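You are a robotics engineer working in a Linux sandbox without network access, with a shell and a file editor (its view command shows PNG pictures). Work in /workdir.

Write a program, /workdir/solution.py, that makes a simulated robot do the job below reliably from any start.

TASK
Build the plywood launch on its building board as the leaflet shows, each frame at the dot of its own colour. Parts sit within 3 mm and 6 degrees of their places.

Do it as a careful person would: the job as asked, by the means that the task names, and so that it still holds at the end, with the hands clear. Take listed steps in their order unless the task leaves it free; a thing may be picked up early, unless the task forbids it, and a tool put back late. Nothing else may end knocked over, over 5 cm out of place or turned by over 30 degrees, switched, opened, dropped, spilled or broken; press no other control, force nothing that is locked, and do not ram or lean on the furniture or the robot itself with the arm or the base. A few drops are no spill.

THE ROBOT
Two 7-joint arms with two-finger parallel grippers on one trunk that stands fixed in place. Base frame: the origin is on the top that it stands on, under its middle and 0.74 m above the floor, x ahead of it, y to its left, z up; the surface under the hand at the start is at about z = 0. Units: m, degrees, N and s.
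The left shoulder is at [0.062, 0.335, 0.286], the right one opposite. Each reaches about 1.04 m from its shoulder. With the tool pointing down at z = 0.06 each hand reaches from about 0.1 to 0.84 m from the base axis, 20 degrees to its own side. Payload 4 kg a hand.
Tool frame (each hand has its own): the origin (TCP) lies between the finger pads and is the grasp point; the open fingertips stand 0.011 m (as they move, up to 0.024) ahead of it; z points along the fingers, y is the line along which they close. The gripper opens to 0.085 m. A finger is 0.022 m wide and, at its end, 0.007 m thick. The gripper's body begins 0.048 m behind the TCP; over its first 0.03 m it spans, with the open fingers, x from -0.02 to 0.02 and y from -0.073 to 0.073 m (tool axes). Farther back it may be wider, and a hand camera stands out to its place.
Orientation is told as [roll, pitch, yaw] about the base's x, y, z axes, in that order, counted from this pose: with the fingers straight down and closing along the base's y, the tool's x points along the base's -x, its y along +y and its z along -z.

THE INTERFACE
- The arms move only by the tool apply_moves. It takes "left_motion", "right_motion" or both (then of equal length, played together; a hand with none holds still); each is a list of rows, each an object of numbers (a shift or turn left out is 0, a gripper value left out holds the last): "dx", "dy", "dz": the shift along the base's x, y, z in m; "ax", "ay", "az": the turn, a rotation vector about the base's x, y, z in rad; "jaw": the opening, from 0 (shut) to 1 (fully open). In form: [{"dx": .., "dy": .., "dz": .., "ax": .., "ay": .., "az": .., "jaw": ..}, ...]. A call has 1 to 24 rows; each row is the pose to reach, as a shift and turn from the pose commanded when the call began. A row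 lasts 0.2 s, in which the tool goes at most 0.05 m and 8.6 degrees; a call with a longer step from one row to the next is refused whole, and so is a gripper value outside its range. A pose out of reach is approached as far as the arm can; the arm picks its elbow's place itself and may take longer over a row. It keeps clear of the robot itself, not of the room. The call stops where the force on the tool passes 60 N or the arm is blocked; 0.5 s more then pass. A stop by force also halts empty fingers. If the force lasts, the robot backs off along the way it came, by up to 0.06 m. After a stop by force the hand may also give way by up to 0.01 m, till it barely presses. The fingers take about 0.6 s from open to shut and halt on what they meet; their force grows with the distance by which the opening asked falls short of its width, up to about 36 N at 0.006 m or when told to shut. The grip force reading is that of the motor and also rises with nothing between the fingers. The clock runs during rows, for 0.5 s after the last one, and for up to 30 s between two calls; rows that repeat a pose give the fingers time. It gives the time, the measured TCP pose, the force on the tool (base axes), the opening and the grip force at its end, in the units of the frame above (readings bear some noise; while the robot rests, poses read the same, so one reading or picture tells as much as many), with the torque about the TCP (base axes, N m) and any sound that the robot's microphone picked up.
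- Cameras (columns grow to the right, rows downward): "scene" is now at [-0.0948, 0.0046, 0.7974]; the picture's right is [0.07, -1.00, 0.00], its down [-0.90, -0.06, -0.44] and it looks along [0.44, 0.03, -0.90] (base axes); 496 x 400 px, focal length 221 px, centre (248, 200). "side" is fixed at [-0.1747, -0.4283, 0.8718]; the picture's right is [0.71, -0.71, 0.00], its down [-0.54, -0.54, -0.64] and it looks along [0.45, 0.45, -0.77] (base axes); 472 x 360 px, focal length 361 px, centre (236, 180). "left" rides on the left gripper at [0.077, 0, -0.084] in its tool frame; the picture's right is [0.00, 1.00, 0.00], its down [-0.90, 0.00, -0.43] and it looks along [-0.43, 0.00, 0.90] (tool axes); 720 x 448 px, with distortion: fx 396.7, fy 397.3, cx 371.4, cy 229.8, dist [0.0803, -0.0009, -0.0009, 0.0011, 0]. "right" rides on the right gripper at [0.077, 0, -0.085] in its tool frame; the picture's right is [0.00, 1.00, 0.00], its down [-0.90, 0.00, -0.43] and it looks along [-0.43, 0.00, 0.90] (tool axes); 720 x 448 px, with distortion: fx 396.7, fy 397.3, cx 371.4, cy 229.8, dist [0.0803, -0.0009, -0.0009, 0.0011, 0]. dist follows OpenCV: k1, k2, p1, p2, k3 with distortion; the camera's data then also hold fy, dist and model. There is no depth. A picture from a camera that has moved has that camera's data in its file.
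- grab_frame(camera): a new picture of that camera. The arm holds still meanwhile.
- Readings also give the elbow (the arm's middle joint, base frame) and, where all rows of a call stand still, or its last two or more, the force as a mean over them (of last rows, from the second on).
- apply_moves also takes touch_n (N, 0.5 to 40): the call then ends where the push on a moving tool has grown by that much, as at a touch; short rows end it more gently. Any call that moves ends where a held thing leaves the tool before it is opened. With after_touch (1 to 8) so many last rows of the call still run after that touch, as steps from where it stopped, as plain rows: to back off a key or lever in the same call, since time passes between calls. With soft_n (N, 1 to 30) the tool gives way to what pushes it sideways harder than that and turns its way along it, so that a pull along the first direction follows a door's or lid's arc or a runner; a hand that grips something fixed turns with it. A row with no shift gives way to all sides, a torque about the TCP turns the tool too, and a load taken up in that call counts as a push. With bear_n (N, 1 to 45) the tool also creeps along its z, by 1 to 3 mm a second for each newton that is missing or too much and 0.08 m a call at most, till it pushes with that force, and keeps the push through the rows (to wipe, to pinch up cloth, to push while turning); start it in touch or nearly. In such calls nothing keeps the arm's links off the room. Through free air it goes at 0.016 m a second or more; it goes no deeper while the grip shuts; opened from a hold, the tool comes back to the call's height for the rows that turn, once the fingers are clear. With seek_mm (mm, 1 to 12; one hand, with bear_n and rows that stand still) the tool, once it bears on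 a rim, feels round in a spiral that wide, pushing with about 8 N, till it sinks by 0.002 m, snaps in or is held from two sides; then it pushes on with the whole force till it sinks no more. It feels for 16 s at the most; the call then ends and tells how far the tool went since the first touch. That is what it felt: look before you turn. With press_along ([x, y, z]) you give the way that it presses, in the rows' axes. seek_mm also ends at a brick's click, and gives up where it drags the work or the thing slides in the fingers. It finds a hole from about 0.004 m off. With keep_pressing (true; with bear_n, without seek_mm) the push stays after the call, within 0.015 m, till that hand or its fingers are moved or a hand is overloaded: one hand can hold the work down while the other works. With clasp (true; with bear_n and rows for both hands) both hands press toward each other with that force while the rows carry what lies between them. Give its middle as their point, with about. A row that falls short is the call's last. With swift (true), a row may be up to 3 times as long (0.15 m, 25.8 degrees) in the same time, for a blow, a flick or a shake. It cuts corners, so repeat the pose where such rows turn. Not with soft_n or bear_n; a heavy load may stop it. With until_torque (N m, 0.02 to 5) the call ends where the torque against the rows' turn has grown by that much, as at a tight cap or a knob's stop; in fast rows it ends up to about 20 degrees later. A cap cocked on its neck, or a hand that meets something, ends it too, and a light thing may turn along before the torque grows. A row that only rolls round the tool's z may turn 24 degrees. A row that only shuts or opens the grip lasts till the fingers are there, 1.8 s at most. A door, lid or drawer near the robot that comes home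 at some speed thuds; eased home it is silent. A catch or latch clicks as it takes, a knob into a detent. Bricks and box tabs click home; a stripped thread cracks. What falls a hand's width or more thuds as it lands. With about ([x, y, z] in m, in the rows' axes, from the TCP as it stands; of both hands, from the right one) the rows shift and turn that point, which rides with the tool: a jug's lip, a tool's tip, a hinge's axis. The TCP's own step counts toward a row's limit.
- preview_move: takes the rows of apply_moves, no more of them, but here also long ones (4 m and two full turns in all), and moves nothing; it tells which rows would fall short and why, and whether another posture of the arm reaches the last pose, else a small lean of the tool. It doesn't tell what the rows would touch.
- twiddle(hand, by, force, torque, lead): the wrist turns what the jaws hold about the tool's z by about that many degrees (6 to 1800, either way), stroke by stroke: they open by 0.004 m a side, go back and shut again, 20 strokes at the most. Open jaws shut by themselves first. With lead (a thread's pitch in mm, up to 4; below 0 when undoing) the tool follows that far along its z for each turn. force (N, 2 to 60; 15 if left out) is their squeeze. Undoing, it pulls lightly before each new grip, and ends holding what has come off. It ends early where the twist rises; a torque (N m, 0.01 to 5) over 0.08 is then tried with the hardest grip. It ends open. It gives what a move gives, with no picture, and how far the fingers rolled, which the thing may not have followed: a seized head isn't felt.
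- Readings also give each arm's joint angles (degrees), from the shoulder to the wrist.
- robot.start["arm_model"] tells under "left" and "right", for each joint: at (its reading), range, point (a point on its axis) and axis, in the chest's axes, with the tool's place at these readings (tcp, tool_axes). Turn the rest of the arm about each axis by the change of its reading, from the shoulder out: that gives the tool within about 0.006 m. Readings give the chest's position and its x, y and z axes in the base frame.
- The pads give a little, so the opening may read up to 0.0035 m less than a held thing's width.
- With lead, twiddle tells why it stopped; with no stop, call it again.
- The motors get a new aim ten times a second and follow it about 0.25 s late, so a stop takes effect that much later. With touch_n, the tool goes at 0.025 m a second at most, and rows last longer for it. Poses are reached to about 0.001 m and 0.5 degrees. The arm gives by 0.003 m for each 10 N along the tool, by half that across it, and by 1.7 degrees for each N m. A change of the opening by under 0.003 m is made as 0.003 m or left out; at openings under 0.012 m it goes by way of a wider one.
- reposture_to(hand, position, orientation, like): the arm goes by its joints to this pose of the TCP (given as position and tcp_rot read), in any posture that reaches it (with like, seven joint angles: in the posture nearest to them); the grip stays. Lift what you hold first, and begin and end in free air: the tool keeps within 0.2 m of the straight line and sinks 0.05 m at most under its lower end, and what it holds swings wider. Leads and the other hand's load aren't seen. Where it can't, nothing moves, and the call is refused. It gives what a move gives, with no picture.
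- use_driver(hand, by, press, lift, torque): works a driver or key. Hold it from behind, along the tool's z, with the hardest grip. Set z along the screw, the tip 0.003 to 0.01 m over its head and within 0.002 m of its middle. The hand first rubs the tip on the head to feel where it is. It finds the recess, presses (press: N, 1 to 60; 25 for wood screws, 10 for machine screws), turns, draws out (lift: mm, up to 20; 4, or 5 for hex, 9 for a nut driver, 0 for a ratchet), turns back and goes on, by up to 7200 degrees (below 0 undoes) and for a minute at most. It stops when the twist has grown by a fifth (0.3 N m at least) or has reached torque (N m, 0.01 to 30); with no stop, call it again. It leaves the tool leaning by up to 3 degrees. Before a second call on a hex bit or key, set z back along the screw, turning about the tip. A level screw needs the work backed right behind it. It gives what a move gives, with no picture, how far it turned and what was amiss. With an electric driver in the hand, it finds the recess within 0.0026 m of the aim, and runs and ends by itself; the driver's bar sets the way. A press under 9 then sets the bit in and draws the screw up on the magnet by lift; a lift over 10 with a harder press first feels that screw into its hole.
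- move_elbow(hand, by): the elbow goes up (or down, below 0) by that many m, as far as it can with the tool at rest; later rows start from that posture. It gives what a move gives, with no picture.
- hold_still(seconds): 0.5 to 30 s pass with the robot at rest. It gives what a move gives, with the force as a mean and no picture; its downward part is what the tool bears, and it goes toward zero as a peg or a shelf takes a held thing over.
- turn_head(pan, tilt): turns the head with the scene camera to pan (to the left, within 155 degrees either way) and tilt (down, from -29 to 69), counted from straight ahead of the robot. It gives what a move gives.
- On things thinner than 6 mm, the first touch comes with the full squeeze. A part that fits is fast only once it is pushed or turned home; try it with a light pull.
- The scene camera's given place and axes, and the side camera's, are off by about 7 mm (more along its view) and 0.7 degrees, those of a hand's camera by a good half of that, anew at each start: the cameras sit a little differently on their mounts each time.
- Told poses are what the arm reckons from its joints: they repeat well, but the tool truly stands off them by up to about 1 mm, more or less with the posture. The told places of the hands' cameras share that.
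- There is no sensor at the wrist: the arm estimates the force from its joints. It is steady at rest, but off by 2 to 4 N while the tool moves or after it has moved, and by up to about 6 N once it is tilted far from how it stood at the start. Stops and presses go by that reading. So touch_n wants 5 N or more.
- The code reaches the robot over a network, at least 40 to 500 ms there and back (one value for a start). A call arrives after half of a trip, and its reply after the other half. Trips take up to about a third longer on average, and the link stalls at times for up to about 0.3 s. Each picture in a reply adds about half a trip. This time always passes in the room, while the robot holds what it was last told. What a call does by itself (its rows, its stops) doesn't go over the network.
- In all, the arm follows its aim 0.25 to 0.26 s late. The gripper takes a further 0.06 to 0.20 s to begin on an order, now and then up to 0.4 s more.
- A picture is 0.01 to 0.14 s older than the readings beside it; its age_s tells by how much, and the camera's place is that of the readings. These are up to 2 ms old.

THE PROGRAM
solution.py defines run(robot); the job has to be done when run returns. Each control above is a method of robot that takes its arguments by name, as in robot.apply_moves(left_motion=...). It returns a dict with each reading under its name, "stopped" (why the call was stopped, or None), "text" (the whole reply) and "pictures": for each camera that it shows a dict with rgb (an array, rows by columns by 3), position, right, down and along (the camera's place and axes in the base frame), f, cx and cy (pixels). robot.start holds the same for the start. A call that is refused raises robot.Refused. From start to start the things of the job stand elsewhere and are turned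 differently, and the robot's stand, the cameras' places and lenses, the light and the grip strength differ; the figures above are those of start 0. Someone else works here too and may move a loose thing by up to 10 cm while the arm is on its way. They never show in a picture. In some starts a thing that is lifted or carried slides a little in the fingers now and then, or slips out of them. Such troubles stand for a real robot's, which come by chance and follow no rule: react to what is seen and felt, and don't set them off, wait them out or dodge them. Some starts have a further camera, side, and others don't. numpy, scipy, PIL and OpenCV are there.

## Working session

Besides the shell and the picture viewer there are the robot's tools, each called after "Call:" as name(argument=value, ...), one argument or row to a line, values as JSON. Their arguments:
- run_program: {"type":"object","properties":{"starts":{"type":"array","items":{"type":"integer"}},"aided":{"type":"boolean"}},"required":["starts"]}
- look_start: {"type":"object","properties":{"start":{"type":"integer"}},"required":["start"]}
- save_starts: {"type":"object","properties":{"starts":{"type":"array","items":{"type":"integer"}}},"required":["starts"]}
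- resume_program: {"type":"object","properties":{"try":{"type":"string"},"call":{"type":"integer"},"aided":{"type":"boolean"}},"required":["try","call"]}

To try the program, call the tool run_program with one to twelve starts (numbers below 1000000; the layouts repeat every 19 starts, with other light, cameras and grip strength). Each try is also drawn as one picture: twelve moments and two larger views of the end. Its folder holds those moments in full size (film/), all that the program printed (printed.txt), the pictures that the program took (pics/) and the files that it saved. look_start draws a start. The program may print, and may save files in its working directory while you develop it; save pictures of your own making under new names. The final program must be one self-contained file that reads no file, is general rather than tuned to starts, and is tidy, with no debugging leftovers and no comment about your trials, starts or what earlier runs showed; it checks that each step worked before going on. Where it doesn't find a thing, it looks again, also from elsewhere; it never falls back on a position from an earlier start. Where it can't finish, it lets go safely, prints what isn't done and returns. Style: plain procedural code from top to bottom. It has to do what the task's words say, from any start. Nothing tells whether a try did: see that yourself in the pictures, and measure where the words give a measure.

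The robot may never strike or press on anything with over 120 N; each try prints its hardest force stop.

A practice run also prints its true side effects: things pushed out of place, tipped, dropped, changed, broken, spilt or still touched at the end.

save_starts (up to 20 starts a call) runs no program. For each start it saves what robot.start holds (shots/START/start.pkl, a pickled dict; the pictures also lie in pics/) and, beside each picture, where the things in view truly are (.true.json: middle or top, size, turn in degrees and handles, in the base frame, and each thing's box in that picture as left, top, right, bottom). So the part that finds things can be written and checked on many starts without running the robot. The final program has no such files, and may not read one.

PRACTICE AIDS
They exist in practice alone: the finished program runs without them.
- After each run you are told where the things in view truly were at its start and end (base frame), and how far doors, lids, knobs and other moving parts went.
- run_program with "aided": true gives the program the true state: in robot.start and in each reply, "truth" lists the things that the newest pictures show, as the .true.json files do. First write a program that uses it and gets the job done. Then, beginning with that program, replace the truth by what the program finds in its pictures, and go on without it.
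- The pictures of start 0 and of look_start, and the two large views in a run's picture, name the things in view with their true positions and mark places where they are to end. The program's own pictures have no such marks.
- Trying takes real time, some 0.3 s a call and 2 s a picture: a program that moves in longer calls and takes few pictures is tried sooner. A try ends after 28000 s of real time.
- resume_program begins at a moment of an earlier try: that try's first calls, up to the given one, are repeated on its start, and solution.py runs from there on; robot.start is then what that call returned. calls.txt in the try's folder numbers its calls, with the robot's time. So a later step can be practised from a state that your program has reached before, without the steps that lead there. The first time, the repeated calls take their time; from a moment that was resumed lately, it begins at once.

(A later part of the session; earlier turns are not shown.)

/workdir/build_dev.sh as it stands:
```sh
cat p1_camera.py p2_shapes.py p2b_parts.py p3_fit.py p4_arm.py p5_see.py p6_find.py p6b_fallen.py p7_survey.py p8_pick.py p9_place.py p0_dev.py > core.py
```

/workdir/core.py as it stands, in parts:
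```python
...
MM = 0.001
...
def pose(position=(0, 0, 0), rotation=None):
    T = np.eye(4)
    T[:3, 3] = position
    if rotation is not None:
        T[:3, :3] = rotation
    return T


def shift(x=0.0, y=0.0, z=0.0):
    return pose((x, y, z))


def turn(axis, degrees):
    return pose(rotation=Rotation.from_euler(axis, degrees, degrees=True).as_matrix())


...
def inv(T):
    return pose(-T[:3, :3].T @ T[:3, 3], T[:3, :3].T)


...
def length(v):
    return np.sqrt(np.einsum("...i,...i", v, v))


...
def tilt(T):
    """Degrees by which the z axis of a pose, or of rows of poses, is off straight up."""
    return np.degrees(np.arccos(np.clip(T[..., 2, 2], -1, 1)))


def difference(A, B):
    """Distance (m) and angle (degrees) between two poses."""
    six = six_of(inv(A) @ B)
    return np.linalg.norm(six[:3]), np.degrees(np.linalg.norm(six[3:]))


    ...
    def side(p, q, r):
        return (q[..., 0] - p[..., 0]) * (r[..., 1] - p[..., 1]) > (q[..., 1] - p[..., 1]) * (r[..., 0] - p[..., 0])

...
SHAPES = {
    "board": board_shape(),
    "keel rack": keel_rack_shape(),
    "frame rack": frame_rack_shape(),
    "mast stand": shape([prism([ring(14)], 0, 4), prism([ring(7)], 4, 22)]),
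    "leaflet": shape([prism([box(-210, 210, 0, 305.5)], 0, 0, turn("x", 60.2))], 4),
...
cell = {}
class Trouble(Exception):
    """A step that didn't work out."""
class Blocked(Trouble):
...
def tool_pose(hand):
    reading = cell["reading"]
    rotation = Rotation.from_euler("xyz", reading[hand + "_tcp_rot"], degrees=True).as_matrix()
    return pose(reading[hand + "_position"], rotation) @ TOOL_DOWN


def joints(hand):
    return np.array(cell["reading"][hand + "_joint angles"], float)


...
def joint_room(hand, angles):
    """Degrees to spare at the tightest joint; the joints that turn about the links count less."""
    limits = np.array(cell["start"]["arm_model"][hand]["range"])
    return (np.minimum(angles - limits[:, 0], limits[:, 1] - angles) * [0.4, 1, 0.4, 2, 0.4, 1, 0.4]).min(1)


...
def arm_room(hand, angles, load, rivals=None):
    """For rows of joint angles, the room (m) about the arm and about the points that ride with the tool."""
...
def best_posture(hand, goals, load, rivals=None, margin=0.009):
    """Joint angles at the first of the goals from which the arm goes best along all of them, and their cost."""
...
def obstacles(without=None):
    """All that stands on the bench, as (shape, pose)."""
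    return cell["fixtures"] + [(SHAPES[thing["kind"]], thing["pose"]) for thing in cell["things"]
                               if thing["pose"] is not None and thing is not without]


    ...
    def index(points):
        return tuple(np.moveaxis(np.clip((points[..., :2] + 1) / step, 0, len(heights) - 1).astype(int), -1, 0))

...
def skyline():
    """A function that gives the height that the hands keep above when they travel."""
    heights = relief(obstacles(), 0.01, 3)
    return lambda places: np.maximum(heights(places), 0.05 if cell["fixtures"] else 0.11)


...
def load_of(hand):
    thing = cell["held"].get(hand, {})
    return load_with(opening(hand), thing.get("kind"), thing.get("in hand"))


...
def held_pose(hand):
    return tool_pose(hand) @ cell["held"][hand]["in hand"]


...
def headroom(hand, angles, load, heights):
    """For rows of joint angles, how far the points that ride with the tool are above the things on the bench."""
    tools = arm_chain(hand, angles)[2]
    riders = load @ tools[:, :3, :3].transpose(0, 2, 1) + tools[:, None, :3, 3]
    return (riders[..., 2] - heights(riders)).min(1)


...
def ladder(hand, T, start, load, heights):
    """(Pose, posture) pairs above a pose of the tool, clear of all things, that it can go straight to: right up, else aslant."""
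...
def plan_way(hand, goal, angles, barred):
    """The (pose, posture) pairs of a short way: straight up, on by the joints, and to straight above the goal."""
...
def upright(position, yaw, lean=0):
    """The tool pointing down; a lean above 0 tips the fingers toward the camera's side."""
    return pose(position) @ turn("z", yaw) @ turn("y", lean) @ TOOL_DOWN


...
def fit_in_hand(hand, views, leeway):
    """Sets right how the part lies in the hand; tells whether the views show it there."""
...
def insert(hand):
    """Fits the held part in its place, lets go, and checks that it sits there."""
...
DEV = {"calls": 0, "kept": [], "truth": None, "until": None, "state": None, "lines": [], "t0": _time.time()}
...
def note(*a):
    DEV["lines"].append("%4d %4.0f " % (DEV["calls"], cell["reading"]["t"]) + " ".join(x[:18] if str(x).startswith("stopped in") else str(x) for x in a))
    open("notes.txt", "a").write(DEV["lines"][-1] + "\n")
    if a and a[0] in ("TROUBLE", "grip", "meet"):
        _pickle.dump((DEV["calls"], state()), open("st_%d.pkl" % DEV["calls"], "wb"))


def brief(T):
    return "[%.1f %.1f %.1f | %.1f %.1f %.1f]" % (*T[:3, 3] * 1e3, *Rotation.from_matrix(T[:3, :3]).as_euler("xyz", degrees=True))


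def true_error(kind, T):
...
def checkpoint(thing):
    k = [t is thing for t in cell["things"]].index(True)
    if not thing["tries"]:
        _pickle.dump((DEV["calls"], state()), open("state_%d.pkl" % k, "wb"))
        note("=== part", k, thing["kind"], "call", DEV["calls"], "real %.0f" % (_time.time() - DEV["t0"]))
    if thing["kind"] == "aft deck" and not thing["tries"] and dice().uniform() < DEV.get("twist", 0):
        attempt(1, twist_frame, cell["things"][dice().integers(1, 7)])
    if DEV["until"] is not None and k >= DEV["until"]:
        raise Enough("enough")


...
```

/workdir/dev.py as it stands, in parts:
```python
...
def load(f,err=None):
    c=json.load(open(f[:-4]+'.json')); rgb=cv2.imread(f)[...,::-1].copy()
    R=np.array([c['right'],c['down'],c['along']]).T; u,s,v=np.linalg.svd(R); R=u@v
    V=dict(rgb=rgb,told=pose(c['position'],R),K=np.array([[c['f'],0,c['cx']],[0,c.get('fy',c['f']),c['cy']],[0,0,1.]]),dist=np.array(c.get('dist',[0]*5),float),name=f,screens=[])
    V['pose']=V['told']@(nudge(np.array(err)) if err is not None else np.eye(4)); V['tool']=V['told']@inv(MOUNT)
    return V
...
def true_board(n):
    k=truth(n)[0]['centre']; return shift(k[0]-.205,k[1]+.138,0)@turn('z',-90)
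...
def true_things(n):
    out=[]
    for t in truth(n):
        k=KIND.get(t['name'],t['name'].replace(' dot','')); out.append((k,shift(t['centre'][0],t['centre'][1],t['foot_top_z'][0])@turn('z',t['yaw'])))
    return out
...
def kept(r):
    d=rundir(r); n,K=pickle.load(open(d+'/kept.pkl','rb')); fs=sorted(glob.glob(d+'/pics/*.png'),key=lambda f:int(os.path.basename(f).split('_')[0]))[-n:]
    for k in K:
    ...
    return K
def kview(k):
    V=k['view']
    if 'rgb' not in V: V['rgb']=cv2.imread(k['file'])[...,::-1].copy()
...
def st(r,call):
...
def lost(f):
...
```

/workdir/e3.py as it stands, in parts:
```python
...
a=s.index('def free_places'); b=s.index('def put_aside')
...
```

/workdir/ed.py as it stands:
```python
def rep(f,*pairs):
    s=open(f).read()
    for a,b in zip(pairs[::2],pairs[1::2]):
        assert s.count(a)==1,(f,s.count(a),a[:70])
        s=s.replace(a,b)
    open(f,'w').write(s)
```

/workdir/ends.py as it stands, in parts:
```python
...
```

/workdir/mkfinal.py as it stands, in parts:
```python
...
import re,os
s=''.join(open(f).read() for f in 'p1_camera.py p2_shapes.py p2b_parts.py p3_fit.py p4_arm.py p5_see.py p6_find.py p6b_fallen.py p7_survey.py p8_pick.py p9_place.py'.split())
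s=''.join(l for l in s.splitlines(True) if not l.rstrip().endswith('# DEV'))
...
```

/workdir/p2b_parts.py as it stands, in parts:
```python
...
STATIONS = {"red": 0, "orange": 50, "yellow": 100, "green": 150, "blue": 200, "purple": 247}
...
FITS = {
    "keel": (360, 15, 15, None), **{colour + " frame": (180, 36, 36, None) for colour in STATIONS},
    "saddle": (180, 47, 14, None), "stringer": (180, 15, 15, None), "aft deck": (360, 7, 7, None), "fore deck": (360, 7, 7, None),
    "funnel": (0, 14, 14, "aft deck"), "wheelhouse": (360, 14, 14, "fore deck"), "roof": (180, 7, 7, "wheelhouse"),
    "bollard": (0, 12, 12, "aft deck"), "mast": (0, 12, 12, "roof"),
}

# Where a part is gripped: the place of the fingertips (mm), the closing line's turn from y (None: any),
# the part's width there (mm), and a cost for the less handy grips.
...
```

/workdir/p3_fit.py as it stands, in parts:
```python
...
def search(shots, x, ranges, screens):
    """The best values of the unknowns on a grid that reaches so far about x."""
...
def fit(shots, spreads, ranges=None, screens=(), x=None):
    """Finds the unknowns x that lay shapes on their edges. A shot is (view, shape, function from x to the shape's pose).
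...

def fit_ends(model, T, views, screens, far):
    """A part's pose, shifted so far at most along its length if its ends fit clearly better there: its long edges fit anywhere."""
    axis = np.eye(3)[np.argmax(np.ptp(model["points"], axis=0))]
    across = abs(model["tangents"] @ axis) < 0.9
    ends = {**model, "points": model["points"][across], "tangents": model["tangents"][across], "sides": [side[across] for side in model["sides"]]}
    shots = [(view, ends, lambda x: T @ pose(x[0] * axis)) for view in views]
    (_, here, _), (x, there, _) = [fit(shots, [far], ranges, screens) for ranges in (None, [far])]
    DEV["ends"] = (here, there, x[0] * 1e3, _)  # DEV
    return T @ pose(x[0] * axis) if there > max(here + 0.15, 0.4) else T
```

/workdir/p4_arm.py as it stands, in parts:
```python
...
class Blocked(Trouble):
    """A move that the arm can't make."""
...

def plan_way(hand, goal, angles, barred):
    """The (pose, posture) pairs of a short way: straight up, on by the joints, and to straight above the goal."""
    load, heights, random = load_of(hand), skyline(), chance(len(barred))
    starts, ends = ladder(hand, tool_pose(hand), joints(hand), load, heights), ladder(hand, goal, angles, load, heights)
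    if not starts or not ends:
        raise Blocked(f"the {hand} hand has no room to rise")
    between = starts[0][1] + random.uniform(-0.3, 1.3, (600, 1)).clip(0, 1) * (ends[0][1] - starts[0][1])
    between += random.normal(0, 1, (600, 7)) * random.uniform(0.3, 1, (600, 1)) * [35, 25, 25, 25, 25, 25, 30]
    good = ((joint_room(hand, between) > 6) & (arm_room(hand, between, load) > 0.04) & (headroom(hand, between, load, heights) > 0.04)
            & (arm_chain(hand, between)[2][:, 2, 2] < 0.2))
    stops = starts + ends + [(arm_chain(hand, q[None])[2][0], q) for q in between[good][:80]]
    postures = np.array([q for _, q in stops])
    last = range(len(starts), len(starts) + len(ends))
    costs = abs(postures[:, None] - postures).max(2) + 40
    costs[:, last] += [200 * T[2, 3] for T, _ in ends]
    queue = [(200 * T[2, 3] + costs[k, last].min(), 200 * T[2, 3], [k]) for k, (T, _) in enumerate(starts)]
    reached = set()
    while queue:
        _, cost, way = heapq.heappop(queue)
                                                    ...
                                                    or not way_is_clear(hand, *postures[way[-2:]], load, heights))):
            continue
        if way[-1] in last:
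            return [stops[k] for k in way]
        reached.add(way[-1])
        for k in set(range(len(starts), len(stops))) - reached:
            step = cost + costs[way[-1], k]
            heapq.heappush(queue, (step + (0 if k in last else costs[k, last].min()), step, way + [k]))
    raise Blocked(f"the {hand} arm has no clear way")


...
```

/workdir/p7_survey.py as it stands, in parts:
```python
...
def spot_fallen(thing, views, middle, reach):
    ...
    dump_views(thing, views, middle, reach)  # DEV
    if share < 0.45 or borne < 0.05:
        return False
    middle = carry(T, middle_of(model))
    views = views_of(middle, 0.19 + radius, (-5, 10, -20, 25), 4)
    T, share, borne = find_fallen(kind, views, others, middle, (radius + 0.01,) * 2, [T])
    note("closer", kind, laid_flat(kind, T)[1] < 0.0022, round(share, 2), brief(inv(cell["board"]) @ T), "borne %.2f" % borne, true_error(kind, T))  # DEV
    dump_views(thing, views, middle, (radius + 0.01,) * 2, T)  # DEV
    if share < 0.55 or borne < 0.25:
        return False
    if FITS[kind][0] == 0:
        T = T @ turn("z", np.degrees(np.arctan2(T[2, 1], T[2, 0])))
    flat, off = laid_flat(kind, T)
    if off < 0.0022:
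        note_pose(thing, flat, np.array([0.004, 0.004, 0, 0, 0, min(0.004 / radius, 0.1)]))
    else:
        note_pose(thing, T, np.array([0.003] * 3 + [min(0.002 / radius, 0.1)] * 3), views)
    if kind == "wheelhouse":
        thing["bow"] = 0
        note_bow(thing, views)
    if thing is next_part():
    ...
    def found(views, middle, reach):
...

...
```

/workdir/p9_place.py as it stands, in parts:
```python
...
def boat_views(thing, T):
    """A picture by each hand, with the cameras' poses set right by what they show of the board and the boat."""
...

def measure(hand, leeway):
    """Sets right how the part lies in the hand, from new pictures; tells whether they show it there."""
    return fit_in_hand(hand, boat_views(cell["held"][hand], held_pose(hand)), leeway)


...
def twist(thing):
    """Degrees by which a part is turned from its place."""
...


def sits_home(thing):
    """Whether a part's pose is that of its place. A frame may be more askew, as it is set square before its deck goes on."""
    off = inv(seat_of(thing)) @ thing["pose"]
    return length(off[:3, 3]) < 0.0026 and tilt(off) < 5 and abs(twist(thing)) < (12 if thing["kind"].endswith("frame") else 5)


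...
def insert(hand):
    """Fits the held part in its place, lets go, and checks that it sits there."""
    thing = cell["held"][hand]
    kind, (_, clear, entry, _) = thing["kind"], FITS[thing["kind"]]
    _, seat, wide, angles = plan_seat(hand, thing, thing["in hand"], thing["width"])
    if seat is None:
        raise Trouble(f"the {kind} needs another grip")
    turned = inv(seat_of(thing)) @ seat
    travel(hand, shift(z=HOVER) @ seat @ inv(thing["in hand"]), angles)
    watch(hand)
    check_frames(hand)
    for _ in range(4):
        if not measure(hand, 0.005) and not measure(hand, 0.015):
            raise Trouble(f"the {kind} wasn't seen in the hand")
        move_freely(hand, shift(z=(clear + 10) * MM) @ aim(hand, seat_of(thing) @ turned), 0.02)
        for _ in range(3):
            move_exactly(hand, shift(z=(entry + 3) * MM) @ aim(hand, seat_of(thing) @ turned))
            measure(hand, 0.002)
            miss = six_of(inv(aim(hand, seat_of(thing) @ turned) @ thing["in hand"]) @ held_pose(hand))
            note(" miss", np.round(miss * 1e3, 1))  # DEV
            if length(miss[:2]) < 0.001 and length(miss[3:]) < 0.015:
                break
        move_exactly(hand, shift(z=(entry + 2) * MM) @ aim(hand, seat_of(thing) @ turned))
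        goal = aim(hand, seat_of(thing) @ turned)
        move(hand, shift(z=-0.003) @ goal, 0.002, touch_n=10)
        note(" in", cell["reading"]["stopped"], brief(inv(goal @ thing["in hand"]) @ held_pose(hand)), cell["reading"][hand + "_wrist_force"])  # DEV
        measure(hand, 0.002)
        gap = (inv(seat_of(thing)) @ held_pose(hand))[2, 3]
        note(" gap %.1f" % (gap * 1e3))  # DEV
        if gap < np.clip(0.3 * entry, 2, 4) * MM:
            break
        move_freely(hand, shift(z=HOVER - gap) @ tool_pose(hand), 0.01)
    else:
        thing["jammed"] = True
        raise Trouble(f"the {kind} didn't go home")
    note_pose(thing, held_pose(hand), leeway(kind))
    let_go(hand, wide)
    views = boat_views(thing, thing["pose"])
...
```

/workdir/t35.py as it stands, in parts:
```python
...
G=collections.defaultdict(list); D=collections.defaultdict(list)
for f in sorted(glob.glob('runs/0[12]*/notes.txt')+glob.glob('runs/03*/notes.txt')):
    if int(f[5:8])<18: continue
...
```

View /workdir/view/a.png

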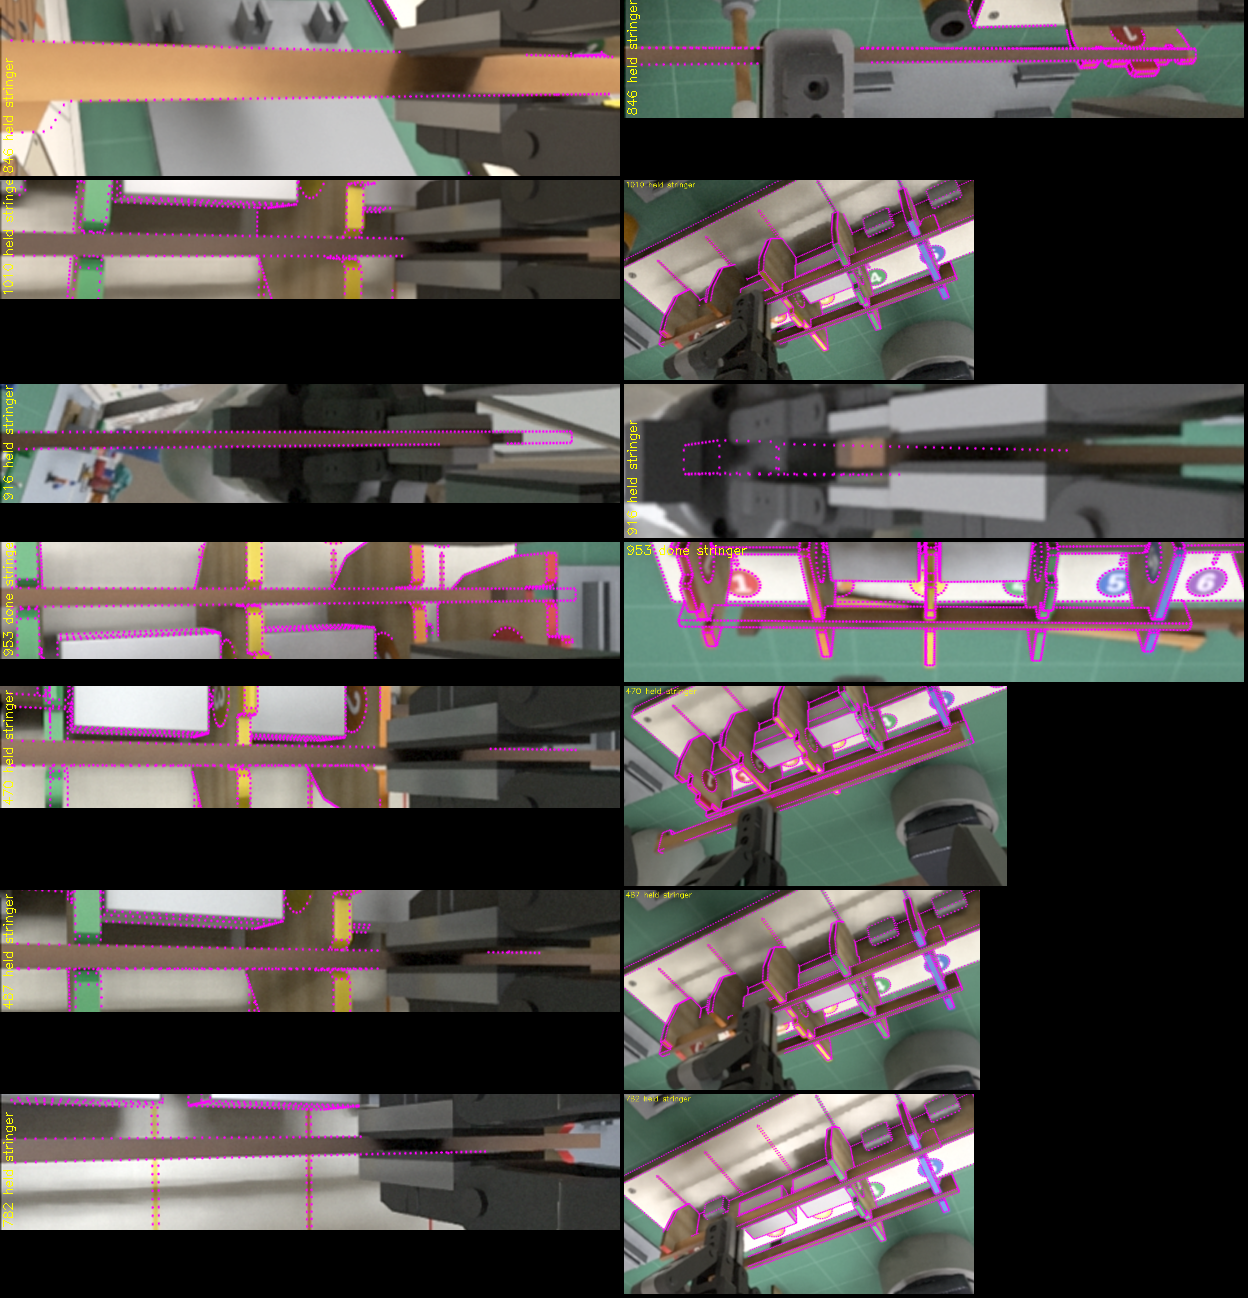

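```bash
cd /workdir && cat > t37.py <<'EOF'
from dev import *
import re
rows=[]
for f in sorted(glob.glob('runs/02[3-8]*/notes.txt')+glob.glob('runs/03*/notes.txt')):
    n=int(re.search(r'start(\d+)',f).group(1)); B=true_board(n); tt=true_things(n)
    for l in open(f):
        if '=== part' in l: break
        m=re.search(r'spot (stringer|keel) ([\d.]+) \[(.*?)\]',l)
        if m:
            v=[float(x) for x in m.group(3).replace('|','').split()]
            T=shift(*np.array(v[:3])*MM)@turn('z',v[5]); C=[inv(T)@inv(B)@P for k,P in tt if k==m.group(1)]
            e=min(C,key=lambda D:length(D[:2,3]))[:2,3]*1e3
            rows.append((abs(e[0]),f[5:18],m.group(1),m.group(2),np.round(e,1),v))
rows.sort(key=lambda r:-r[0]); print(len(rows))
for r in rows[:16]: print(*r[1:])
EOF
python3 t37.py; sed -n '/^def find(/,/^def settle/p' p6_find.py | cut -c1-200;  sed -n '/^def leeway/,/^def bow/p' p6_find.py | cut -c1-200
```

```text
129
024_start95/n stringer 0.36 [2.  0.2] [65.0, 237.1, -0.3, -0.1, 0.3, 177.1]
025_start134/ keel 0.35 [ 1.3 -0.2] [136.7, 205.2, 3.0, 0.2, 0.1, 0.3]
027_start152/ stringer 0.38 [ 1.2 -0.1] [64.2, 236.8, 0.6, -0.1, 0.6, 176.8]
025_start136/ keel 0.32 [1.1 0.3] [136.9, 204.7, 3.7, 0.1, -0.1, 0.1]
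024_start104/ stringer 0.43 [1.1 3. ] [70.1, -104.0, -3.1, 0.1, 0.9, -180.0]
025_start127/ stringer 0.51 [-1.  -0.2] [55.9, 31.0, 7.5, 0.1, -0.1, -109.4]
028_start173/ stringer 0.61 [-0.9  0.8] [321.1, 303.2, 1.2, 0.1, 0.0, -97.3]
030_start192/ stringer 0.56 [-0.8  0.8] [321.1, 303.3, 0.6, 0.1, -0.2, -97.3]
027_start152/ stringer 0.4 [-0.8 -0.6] [134.2, 159.4, 7.9, 0.0, 1.1, 179.2]
024_start101/ stringer 0.55 [0.8 0.6] [253.1, -65.0, 8.1, -0.3, 3.1, -134.1]
024_start101/ stringer 0.56 [-0.7 -0.6] [-61.5, 137.2, 2.4, -0.1, -1.4, -97.3]
025_start130/ keel 0.44 [-0.7  0.5] [138.7, 204.5, 4.5, -0.3, -0.1, -0.1]
024_start105/ stringer 0.26 [-0.7  0.4] [80.3, 148.4, -1.8, 0.1, -1.3, -179.0]
025_start125/ stringer 0.37 [ 0.6 -0.8] [210.8, -38.4, 7.5, 0.1, -0.1, -91.3]
024_start106/ stringer 0.49 [ 0.5 -0.5] [210.5, -38.5, 6.8, 0.1, 0.1, -91.4]
030_start201/ stringer 0.55 [ 0.5 -0.5] [210.5, -38.5, 7.0, 0.2, 0.1, -91.4]
def find(kind, views, rests, others, middle, reach, slots=()):
    """Looks for a thing in the pictures, within reach (x, y) of the middle and in the slots; gives its pose and how sure that is."""
    masked = others + (cell["fixtures"] if LOOKS[kind][0] in ("light", "black", "not green") else [])
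    known = [view["blocked"] | grown(silhouette(view, masked), 1) for view in views]
    places = [place for rest in rests for place in likely_places(kind, rest, views, known, middle, np.array(reach))]
    places = sorted(places, key=lambda place: -place[0])[:4] + [(0.4, T) for T in slots]
    if kind == "mast":
        places += [(merit, T @ rests[0]) for merit, T in likely_places("mast stand", np.eye(4), views, known, middle, np.array(reach))]
    if kind == "keel":
        places = places[:2] + [(merit, T @ turn("z", 180)) for merit, T in places[:2]]
    best, sure = None, 0.0
    for merit, T in places:
        if merit > sure:
            T, share = settle(kind, T, views, others + cell["fixtures"], leeway(kind, True))
            if merit * share > sure and not wrong_dot(kind, T, views, others):
                best, sure = T, merit * share
    return best, sure
def leeway(kind, first=False):
    """How far a thing may lie from a guess, along and about its axes. At first it isn't known what a stringer rests on."""
    if kind == "stringer":
        return np.array([0.012, 0.003, 0.007 * first, 0, 0.06 * first, 0.02])
    if kind == "keel":
        return np.array([0.025, 0.004, 0, 0, 0, 0.015])
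    return np.array([0.005, 0.005, 0, 0, 0, 0.04 if LOOKS[kind][2] else 0])


def bow_first(T, views, screens):
```

```bash
cd /workdir && cat > t36.py <<'EOF'
import sys
from dev import *
from multiprocessing import Pool
def job(d):
    try: K=kept(d[5:])
    except Exception as e: return []
    hover=set(); prev=''
    for l in open(d+'/notes.txt'):
        if '  held' in l and ' watch' in prev: hover.add(int(l.split()[0]))
        if '  view' not in l and 'twist' not in l: prev=l
    groups={}
    for k in K:
        if k['name'].split()[0]=='held' and k['call'] in hover and any(a in k['name'] for a in sys.argv[1].split(',')): groups.setdefault((k['call'],k['name']),[]).append(k)
    out=[]
    for (call,name),kk in groups.items():
        kk=kk[-2:]; views=[kview(k) for k in kk]; kind,T=kk[0]['things'][-1]; others=[(SHAPES[a],P) for a,P in kk[0]['things'][:-1]]
        T1=fit_ends(SHAPES[kind],T,views,others,0.045); e=DEV['ends']
        T2=fit_ends(SHAPES[kind],T1@pose(np.eye(3)[np.argmax(np.ptp(SHAPES[kind]["points"], axis=0))]*[.012,-.007,-.03,.005][call%4]),views,others,0.045)
        out.append((d,call,name.split()[-1],*e,difference(T1,T2)[0]*1e3))
        for V in views: V.pop('rgb'); V.pop('slopes',None)
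    return out
if __name__=='__main__':
    ds=[d for r in sys.argv[2:] for d in sorted(glob.glob('runs/%s*'%r))]
    R=[r for o in Pool(os.cpu_count()).map(job,ds,1) for r in o]
    for kind in sorted({r[2] for r in R}):
        Q=[r for r in R if r[2]==kind]; a=np.array([r[3:] for r in Q])
        print(kind,len(Q),'best',np.round(np.percentile(a[:,:2].max(1),[0,3,10,50]),2),'points',np.percentile(a[:,3],[0,50]),'unrecovered',int((a[:,4]>2.5).sum()))
    for r in R:
        if (r[4]>r[3]+0.07 and abs(r[5])>1.5) or (r[2] in 'stringer keel' and (r[7]>2.5 or max(r[3:5])<.5)): print(r[0],r[1],r[2],'%.2f %.2f %.1f n=%d | %.1f'%r[3:])
EOF
python3 - <<'EOF'
import sys; sys.path.insert(0,'/workdir')
from ed import rep
rep('p3_fit.py','''    (_, here, _), (x, there, _) = [fit(shots, [far], ranges, screens) for ranges in (None, [far])]
    DEV["ends"] = (here, there, x[0] * 1e3, _)  # DEV
    return T @ pose(x[0] * axis) if there > max(here + 0.15, 0.4) else T
''','''    (near, here, _), (x, there, _) = [fit(shots, [far], ranges, screens) for ranges in (None, [far])]
    DEV["ends"] = (here, there, x[0] * 1e3, _)  # DEV
    return T @ pose((x if there > here + 0.15 else near) * axis) if max(here, there) > 0.4 else T
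''')
EOF
sh build_dev.sh; time OMP_NUM_THREADS=1 python3 t36.py stringer,keel,mast 018 022 023 024 025 027 028 030;  time OMP_NUM_THREADS=1 python3 t36.py frame,saddle,deck,funnel,wheel,roof,bollard 025_start12 030_start20
```

```text
keel 46 best [0.57 0.64 0.7  0.79] points [277.  419.5] unrecovered 3
mast 32 best [0.48 0.5  0.56 0.65] points [53. 61.] unrecovered 12
stringer 81 best [0.19 0.51 0.63 0.93] points [23. 37.] unrecovered 7
runs/024_start105 1122 stringer 0.98 0.98 -0.0 n=44 | 30.0
runs/024_start95 888 stringer 0.40 0.47 -0.6 n=30 | 0.5
runs/024_start97 876 stringer 0.15 1.00 -4.7 n=34 | 0.0
runs/024_start98 214 keel 0.71 0.71 0.0 n=394 | 49.9
runs/024_start98 937 stringer 0.00 0.19 -10.8 n=36 | 7.0
runs/024_start99 198 keel 0.82 0.82 -0.0 n=465 | 49.9
runs/024_start99 870 stringer 0.85 0.85 -0.0 n=39 | 30.0
runs/025_start129 66 keel 0.76 0.76 -0.0 n=389 | 30.0
runs/025_start129 442 stringer 1.00 1.00 -0.0 n=42 | 30.0
runs/025_start131 470 stringer 0.16 0.69 3.8 n=51 | 0.0
runs/025_start132 442 stringer 0.97 0.97 -0.0 n=39 | 30.0
runs/028_start173 658 stringer 0.95 0.95 -0.0 n=38 | 30.0
runs/030_start195 517 stringer 0.14 0.86 -9.3 n=44 | 0.0
runs/030_start197 658 stringer 0.64 0.64 0.0 n=33 | 30.0
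bollard 16 best [0.55 0.56 0.59 0.66] points [ 83. 130.] unrecovered 5
deck 16 best [0.59 0.62 0.68 0.78] points [459. 629.] unrecovered 0
frame 48 best [0.56 0.71 0.78 0.84] points [ 87.  290.5] unrecovered 1
funnel 8 best [0.6  0.6  0.62 0.68] points [155. 218.] unrecovered 1
roof 8 best [0.49 0.5  0.53 0.66] points [216.  245.5] unrecovered 1
saddle 16 best [0.63 0.64 0.69 0.78] points [147. 220.] unrecovered 4
wheelhouse 8 best [0.72 0.73 0.75 0.78] points [398. 496.] unrecovered 0
real	2m25.941s
user	4m45.527s
sys	0m0.723s

real	0m47.878s
user	1m32.359s
sys	0m0.799s
```

```bash
cd /workdir && cat > /tmp/e.py <<'EOF'
import sys; sys.path.insert(0,'/workdir')
from ed import rep
s=open('p3_fit.py').read(); s=s[:s.index('\n\ndef fit_ends')]
s+='''

def fit_ends(model, T, views, screens):
    """A part's pose, slid along its length to where its ends fit, and the share of them that do; its long edges fit anywhere."""
    axis = np.eye(3)[np.argmax(np.ptp(model["points"], axis=0))]
    across = abs(model["tangents"] @ axis) < 0.9
    ends = {**model, "points": model["points"][across], "tangents": model["tangents"][across], "sides": [side[across] for side in model["sides"]]}
    shots = [(view, ends, lambda x: T @ pose(x * axis)) for view in views]
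    x, share, _ = fit(shots, [0.05])
    DEV["ends"] = [share, _]  # DEV
    if share < 0.6:
        slid = max((fit(shots, [0.05], [0.012], screens, np.array([start])) for start in (0, -0.02, 0.02, -0.04, 0.04)), key=lambda found: found[1])
        x, share = slid[:2] if slid[1] > share + 0.15 else (x, share)
    return T @ pose(x * axis) if share > 0.4 else T, share
'''.replace("fit(shots, [0.05])","fit(shots, [0.05], None, screens)")
open('p3_fit.py','w').write(s)
rep('p9_place.py',
'''def measure(hand, leeway):
    """Sets right how the part lies in the hand, from new pictures; tells whether they show it there."""
    return fit_in_hand(hand, boat_views(cell["held"][hand], held_pose(hand)), leeway)
''','''def measure(hand):
    """Sets right how the part lies in the hand, from new pictures."""
    fit_in_hand(hand, boat_views(cell["held"][hand], held_pose(hand)), 0.002)


def measure_hovering(hand):
    """The same for a part that may have slid far; it is Trouble if the pictures don't show it in the hand."""
    thing = cell["held"][hand]
    views = boat_views(thing, held_pose(hand))
    seen = fit_in_hand(hand, views, 0.005) or fit_in_hand(hand, views, 0.015)
    T, share = fit_ends(SHAPES[thing["kind"]], held_pose(hand), views, obstacles())
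    note("  ends", brief(inv(held_pose(hand)) @ T), round(share, 2))  # DEV
    if not seen or share < 0.3:
        raise Trouble(f"the {thing['kind']} wasn't seen in the hand")
    thing["in hand"] = inv(tool_pose(hand)) @ T
''',
'''        if not measure(hand, 0.005) and not measure(hand, 0.015):
            raise Trouble(f"the {kind} wasn't seen in the hand")
''','''        measure_hovering(hand)
''',
'''            measure(hand, 0.002)
            miss''','''            measure(hand)
            miss''',
'''        measure(hand, 0.002)
        gap''','''        measure(hand)
        gap''',
'if gap < np.clip(0.3 * entry, 2, 4) * MM:','if gap < slack * MM:',
'(_, clear, entry, _) = thing','(_, clear, entry, _, slack) = thing',
'''    return length(off[:3, 3]) < 0.0026 and tilt(off) < 5 and abs(twist(thing)) < (12 if thing["kind"].endswith("frame") else 5)
''','''    return (length(off[:3, 3]) < 0.0026 and off[2, 3] < FITS[thing["kind"]][4] * MM and tilt(off) < 5
            and abs(twist(thing)) < (12 if thing["kind"].endswith("frame") else 5))
''')
rep('p7_survey.py','''    if share < 0.55 or borne < 0.25:
        return False
''','''    if share < 0.55 or borne < 0.25:
        return False
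    T = fit_ends(model, T, views, others)[0]
    note("  ends", DEV["ends"], brief(inv(cell["board"]) @ T), true_error(kind, T))  # DEV
''')
EOF
python3 /tmp/e.py; sed -n 95,105p p2b_parts.py
```

```text
            ("roof", 191, 0, 115), ("bollard", 15, -24, 78), ("bollard", 15, 24, 78), ("mast", 191, 0, 127)])

# For each part: the turn after which it is the same (0: any), how far (mm) above its place it is clear of the boat and
# how far above it it begins to fit in, and the part that it sits on, where that one has some play.
FITS = {
    "keel": (360, 15, 15, None), **{colour + " frame": (180, 36, 36, None) for colour in STATIONS},
    "saddle": (180, 47, 14, None), "stringer": (180, 15, 15, None), "aft deck": (360, 7, 7, None), "fore deck": (360, 7, 7, None),
    "funnel": (0, 14, 14, "aft deck"), "wheelhouse": (360, 14, 14, "fore deck"), "roof": (180, 7, 7, "wheelhouse"),
    "bollard": (0, 12, 12, "aft deck"), "mast": (0, 12, 12, "roof"),
}
```

```bash
cd /workdir && cat > /tmp/e.py <<'EOF'
import sys; sys.path.insert(0,'/workdir')
from ed import rep
s=open('p2b_parts.py').read()
a=s.index('# For each part: the turn after which'); b=s.index('# Where a part is gripped')
s=s[:a]+'''# For each part: the turn after which it is the same (0: any); how far (mm) above its place it is clear of the boat, and
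# begins to fit in; the part that it sits on, where that one has some play; and how high (mm) it may seem when it is home.
FITS = {
    "keel": (360, 15, 15, None, 4), **{colour + " frame": (180, 36, 36, None, 4) for colour in STATIONS},
    "saddle": (180, 47, 14, None, 4), "stringer": (180, 15, 15, None, 1.3),
    "aft deck": (360, 7, 7, None, 2.1), "fore deck": (360, 7, 7, None, 2.1),
    "funnel": (0, 14, 14, "aft deck", 4), "wheelhouse": (360, 14, 14, "fore deck", 4), "roof": (180, 7, 7, "wheelhouse", 2.1),
    "bollard": (0, 12, 12, "aft deck", 3.6), "mast": (0, 12, 12, "roof", 3.6),
}

'''+s[b:]
open('p2b_parts.py','w').write(s)
EOF
python3 /tmp/e.py; sh build_dev.sh; cat >> t35.py <<'EOF'
for k in ('stringer','aft deck'): print(k,np.sort(G[k])[-12:],np.sort(np.array(D[k])[:,2])[-12:])
EOF
python3 t35.py | tail -2
cat > t38.py <<'EOF'
import sys
from dev import *
from multiprocessing import Pool
def job(f):
    k,s,views,tr,middle,reach_,T=pickle.load(open(f,'rb'))
    if T is None: return
    kind=s['things'][k]['kind']
    if kind not in ('stringer','keel','mast') and hash(f)%5: return
    try: thing,views,middle,reach_,T=lost(f)
    except Exception as e: return
    others=obstacles(thing)
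    T2,share=fit_ends(SHAPES[kind],T,views,others)
    return f[5:],kind,DEV['ends'][0],share,DEV['ends'][1],difference(T,T2)[0]*1e3,true_error(kind,T),true_error(kind,T2)
if __name__=='__main__':
    fs=[f for r in sys.argv[1:] for f in sorted(glob.glob('runs/%s*/lost_*.pkl'%r))]
    R=[r for r in Pool(2).map(job,fs,4) if r]; print(len(R))
    for r in R:
        if r[5]>1.5 or r[3]<0.4: print('%s %s %.2f %.2f n=%d moved %.1f %s %s'%r)
EOF
time OMP_NUM_THREADS=1 python3 t38.py 024 028 030
```

```text
stringer [0.2 0.2 0.2 0.3 0.3 0.3 0.3 0.6 1.6 2.  2.4 2.6] [-0.  -0.   0.  -0.   0.1  0.1  0.2  0.3  2.3  2.4  2.5  3.6]
aft deck [0.4 0.6 0.7 0.7 0.7 0.9 1.1 1.7 1.7 1.8 1.8 2. ] [0.4 0.4 0.5 0.9 1.  1.  1.3 2.4 2.6 2.6 2.6 2.7]
140
024_start106/lost_101.pkl mast 0.37 0.37 n=119 moved 0.0  
024_start106/lost_43.pkl bollard 0.40 0.40 n=193 moved 0.0  
024_start106/lost_89.pkl mast 0.38 0.38 n=125 moved 0.0  
024_start106/lost_91.pkl mast 0.35 0.35 n=125 moved 0.0  
024_start106/lost_93.pkl mast 0.37 0.37 n=133 moved 0.0  
024_start106/lost_99.pkl mast 0.34 0.34 n=124 moved 0.0  
024_start96/lost_17.pkl stringer 0.00 0.47 n=23 moved 15.8 true-est [-29.7 35.7 34.6 | -0.4] true-est [-29.6 19.9 34.4 | -0.4]
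024_start96/lost_19.pkl stringer 0.37 0.37 n=75 moved 0.0 true-est [-33.6 18.5 32.5 | -0.1] true-est [-33.6 18.5 32.5 | -0.1]
024_start96/lost_22.pkl stringer 0.25 0.25 n=52 moved 0.0 true-est [-32.9 35.6 33.5 | 0.2] true-est [-32.9 35.6 33.5 | 0.2]
024_start96/lost_24.pkl stringer 0.00 0.00 n=0 moved 0.0 true-est [-20.2 41.7 59.8 | 0.0] true-est [-20.2 41.7 59.8 | 0.0]
024_start96/lost_28.pkl stringer 0.31 0.31 n=71 moved 0.0 true-est [-32.4 59.7 34.1 | 0.0] true-est [-32.4 59.7 34.1 | 0.0]
024_start96/lost_33.pkl stringer 0.19 0.63 n=21 moved 31.8 true-est [-12.2 2.2 42.2 | -2.0] true-est [-11.1 -29.5 42.2 | -2.0]
024_start96/lost_36.pkl stringer 0.19 0.19 n=68 moved 0.0 true-est [-15.8 20.3 23.3 | 2.4] true-est [-15.8 20.3 23.3 | 2.4]
024_start96/lost_38.pkl stringer 0.15 0.15 n=39 moved 0.0 true-est [-17.1 19.6 24.1 | -1.4] true-est [-17.1 19.6 24.1 | -1.4]
024_start96/lost_41.pkl stringer 0.38 0.38 n=50 moved 0.0 true-est [-11.5 59.2 34.2 | -2.9] true-est [-11.5 59.2 34.2 | -2.9]
024_start98/lost_14.pkl stringer 0.34 0.34 n=85 moved 0.0 true-est [-8.3 -1.7 -2.8 | -1.0] true-est [-8.3 -1.7 -2.8 | -1.0]
024_start98/lost_17.pkl stringer 0.03 0.39 n=89 moved 0.0 true-est [6.8 -8.5 0.1 | 0.2] true-est [6.8 -8.5 0.1 | 0.2]
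024_start98/lost_19.pkl stringer 0.12 0.12 n=115 moved 0.0 true-est [-13.4 -1.7 -1.6 | 0.1] true-est [-13.4 -1.7 -1.6 | 0.1]
024_start98/lost_21.pkl stringer 0.08 0.08 n=107 moved 0.0 true-est [-13.5 -2.2 -1.0 | 0.1] true-est [-13.5 -2.2 -1.0 | 0.1]
024_start98/lost_23.pkl stringer 0.08 0.28 n=127 moved 0.0 true-est [-0.6 -29.6 -21.1 | -0.8] true-est [-0.6 -29.6 -21.1 | -0.8]
024_start98/lost_25.pkl stringer 0.22 0.22 n=142 moved 0.0 true-est [6.0 -1.8 -6.1 | 0.0] true-est [6.0 -1.8 -6.1 | 0.0]
024_start98/lost_4.pkl keel 0.37 0.37 n=1664 moved 0.0 true-est [-12.3 -0.6 -0.6 | -0.7] true-est [-12.3 -0.6 -0.6 | -0.7]
024_start98/lost_8.pkl stringer 0.08 0.25 n=119 moved 0.0 true-est [4.8 6.4 -14.6 | 0.1] true-est [4.8 6.4 -14.6 | 0.1]
028_start171/lost_18.pkl mast 0.11 0.11 n=113 moved 0.0  
030_start203/lost_18.pkl mast 0.20 0.20 n=45 moved 0.0  
real	0m32.068s
user	0m59.991s
sys	0m1.771s
```

```bash
cd /workdir && sed -i 's/"stringer": (180, 15, 15, None, 1.3)/"stringer": (180, 15, 15, None, 1.2)/' p2b_parts.py && sh build_dev.sh && ls runs/030_start180/st_* | tr '\n' ' ' | cut -c1-600; echo; awk '$1>=285 && $1<330' runs/030_start180/notes.txt | cut -c1-150 | tail -22; cat > t39.py <<'EOF'
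from dev import *
import time
st('030_start180',285)
hand='right'; print(list(cell['held']), brief(tool_pose(hand)), joints(hand), joints('left'))
load,h=load_of(hand),skyline()
print('room',arm_room(hand,joints(hand)[None],load),'joint',joint_room(hand,joints(hand)[None]))
for T,q in ladder(hand,tool_pose(hand),joints(hand),load,h): print(brief(T),np.round(q),arm_room(hand,q[None],load),headroom(hand,q[None],load,h))
goal=upright((0.27,-0.6,0.3),130); q1=best_posture(hand,[goal],load)[0]; print(np.round(q1))
for k in range(8):
    cell['things'][2]['tries']+=1; t0=time.time()
    try: w=plan_way(hand,goal,q1,[]); print(len(w),'%.1f'%(time.time()-t0))
    except Blocked as e: print(e,'%.1f'%(time.time()-t0))
EOF
OMP_NUM_THREADS=1 python3 t39.py
```

```text
runs/030_start180/st_1011.pkl runs/030_start180/st_1045.pkl runs/030_start180/st_1066.pkl runs/030_start180/st_1136.pkl runs/030_start180/st_1179.pkl runs/030_start180/st_1217.pkl runs/030_start180/st_1255.pkl runs/030_start180/st_1274.pkl runs/030_start180/st_1292.pkl runs/030_start180/st_1306.pkl runs/030_start180/st_136.pkl runs/030_start180/st_152.pkl runs/030_start180/st_168.pkl runs/030_start180/st_173.pkl runs/030_start180/st_199.pkl runs/030_start180/st_203.pkl runs/030_start180/st_206.pkl runs/030_start180/st_207.pkl runs/030_start180/st_215.pkl runs/030_start180/st_232.pkl runs/030_s

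 285  871 TROUBLE the right arm has no clear way
 285  871 aside orange frame [-9.2 -209.1 74.3 | 150.0 0.0 180.0]
 285  871 TROUBLE the right arm has no clear way
 285  871 aside orange frame [-13.0 -220.6 74.3 | 150.0 0.0 180.0]
 285  871 TROUBLE the right arm has no clear way
 285  871 aside orange frame [-34.6 -228.7 74.3 | 150.0 0.0 180.0]
 285  871 TROUBLE the right arm has no clear way
 285  871 aside orange frame [-18.0 -212.0 74.3 | 150.0 0.0 180.0]
 285  871 TROUBLE the right arm has no clear way
 285  871 aside orange frame [-25.3 -190.1 74.3 | 150.0 0.0 135.0]
 285  871 TROUBLE the right arm has no clear way
 285  871 aside orange frame [-21.6 -219.7 74.3 | 150.0 0.0 180.0]
 285  871 TROUBLE the right arm has no clear way
 285  871 SKIP yellow frame
 285  871 === part 4 green frame call 285 real 2510
 285  871 aside orange frame [-6.6 -215.4 74.3 | 150.0 0.0 180.0]
 297  930 set down stopped in row 17  [-0.4 0.4 0.8 | 0.1 0.2 0.2] [0.5, 2.3, -0.1]
 312  976 fallen orange frame 0.78 [-7.5 -183.8 64.9 | -179.4 -0.2 -180.0] borne 0.69
 312  976 dump 8
 328 1043 closer orange frame True 0.88 [-8.1 -183.8 62.4 | 180.0 0.0 -0.7] borne 0.90 
 328 1043 dump 9
 328 1043 grip green frame right cost 1.6 [0.0 0.0 70.0 | 0.0 0.0 90.0] w 4.0 20.0
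['right'] [-103.0 55.8 102.6 | -179.9 -30.1 7.6] [ 135.7   40.7    7.5   97.8   23.6   60.6 -136.8] [ -3.   -1.8  18.  109.7   0.4  72.1  20.9]
room [0.01155373] joint [15.28]
[-103.0 55.8 127.6 | -179.9 -30.1 7.6] [ 136.   38.    7.   97.   23.   64. -135.] [0.01381634] [0.0342307]
[-103.0 55.8 152.6 | -179.9 -30.1 7.6] [ 136.   36.    7.   95.   23.   67. -134.] [0.01354266] [0.0592306]
[-103.0 55.8 202.6 | -179.9 -30.1 7.6] [ 135.   32.    7.   92.   23.   74. -131.] [0.0109946] [0.10923037]
[-52.   6.  -0. 102.   0.  72.   2.]
the right arm has no clear way 0.9
the right arm has no clear way 0.8
the right arm has no clear way 0.7
the right arm has no clear way 0.7
the right arm has no clear way 0.9
the right arm has no clear way 0.6
the right arm has no clear way 1.0
the right arm has no clear way 0.6
```

```bash
cd /workdir && cat > /tmp/e.py <<'EOF'
import sys; sys.path.insert(0,'/workdir')
from ed import rep
rep('p4_arm.py',
'''def plan_way(hand, goal, angles, barred):
    """The (pose, posture) pairs of a short way: straight up, on by the joints, and to straight above the goal."""
''','''def plan_way(hand, goal, angles, barred, margin=0.04, count=80):
    """The (pose, posture) pairs of a short way: straight up, on by the joints, and to straight above the goal.

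    It goes by way of so many chance postures with a margin of room about them; failing that, of more and tighter ones."""
''',
'''    between = starts[0][1] + random.uniform(-0.3, 1.3, (600, 1)).clip(0, 1) * (ends[0][1] - starts[0][1])
    between += random.normal(0, 1, (600, 7)) * random.uniform(0.3, 1, (600, 1)) * [35, 25, 25, 25, 25, 25, 30]
    good = ((joint_room(hand, between) > 6) & (arm_room(hand, between, load) > 0.04) & (headroom(hand, between, load, heights) > 0.04)
''','''    between = starts[0][1] + random.uniform(-0.3, 1.3, (8 * count, 1)).clip(0, 1) * (ends[0][1] - starts[0][1])
    between += random.normal(0, 1, between.shape) * random.uniform(7.5 * margin, 1, (8 * count, 1)) * [35, 25, 25, 25, 25, 25, 30]
    good = ((joint_room(hand, between) > 6) & (arm_room(hand, between, load) > margin) & (headroom(hand, between, load, heights) > margin)
''','between[good][:80]','between[good][:count]',
'''    raise Blocked(f"the {hand} arm has no clear way")
''','''    if count > 80:
        raise Blocked(f"the {hand} arm has no clear way")
    return plan_way(hand, goal, angles, barred, 0.02, 400)
''')
EOF
python3 /tmp/e.py; sh build_dev.sh; OMP_NUM_THREADS=1 python3 t39.py | tail -8
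```

```text
5 15.8
the right arm has no clear way 15.8
the right arm has no clear way 9.6
5 11.8
the right arm has no clear way 10.5
5 11.6
the right arm has no clear way 8.5
6 11.2
```

```bash
cd /workdir && OMP_NUM_THREADS=1 python3 ends.py 030 2>&1 | tail -12; for n in 203; do grep -A3 -B6 "no hand can\|no place to watch" runs/030_start$n/notes.txt | grep -v "  view" | cut -c1-170; done
```

```text
 224  568  done red frame [-0.3 0.1 -0.1 | -0.1 -0.1 179.9] 0.81 
 226  578 === part 2 orange frame call 226 real 626
 226  578 grip orange frame left cost 0.2 [0.0 0.0 70.0 | 0.0 0.0 90.0] w 4.0 20.0
 229  581 close orange frame 0.39 [3.8 1.7 0.0 | 0.0 -0.0 -0.9] 
 230  583 TROUBLE the orange frame isn't where it was
 241  611 spot orange frame 0.2 [-95.3 -1.4 4.3 | 0.0 -0.1 179.7]
 241  611 TROUBLE no hand can get at the orange frame
 257  669 fallen orange frame 0.87 [-94.0 122.4 5.1 | 0.2 8.9 179.9] borne 0.58
 257  669 dump 5
 273  742 closer orange frame False 0.86 [-94.1 123.3 4.5 | 0.1 8.8 -179.9] borne 0.98 
--
1536 4007 close bollard 0.85 [0.1 -0.1 -0.6 | 0.6 1.5 0.0] 
1538 4009 close bollard 0.82 [0.2 -0.2 0.4 | -0.1 1.1 -0.0] 
1542 4014 down None [-0.1 0.1 -0.2 | -0.5 -0.0 -0.2] [-0.8, 1.4, 0.8]
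1543 4016 shut 0.014 31.9 [-1.0, 1.6, 0.6]
1543 4016 way out [5.4 -9.4 -5.0 | 0.0 0.0 0.0]
1550 4031 watch [-18.2 -98.4 265.3 | 0.0 -20.0 74.9] 16.1
1550 4031 TROUBLE the other hand has no place to watch from
1550 4031 aside bollard [365.4 221.9 -0.0 | 0.0 0.0 0.0]
1555 4055 set down stopped in row 15  [-0.3 -0.2 -1.3 | -0.2 0.1 -0.2] [-1.0, -0.1, 1.1]
1570 4088 fallen bollard 0.87 [365.8 221.5 3.0 | 0.0 -0.0 85.9] borne 1.27
--
1616 4234   held [ 0.2  1.4  0.   1.5 30.7 -0.1] 0.62 140 
1616 4234  gap 1.2
1620 4241  done bollard [-0.9 0.9 0.4 | -0.6 0.9 179.6] 0.81 
1621 4249 === part 18 mast call 1621 real 3803
1621 4249 TROUBLE no hand can get at the mast
1637 4320 fallen mast 0.89 [302.5 213.9 6.1 | -101.3 -84.7 145.8] borne 2.29
1637 4320 dump 37
1646 4378 closer mast True 0.75 [302.7 214.5 4.4 | 82.2 -81.7 -37.4] borne 2.22 
```

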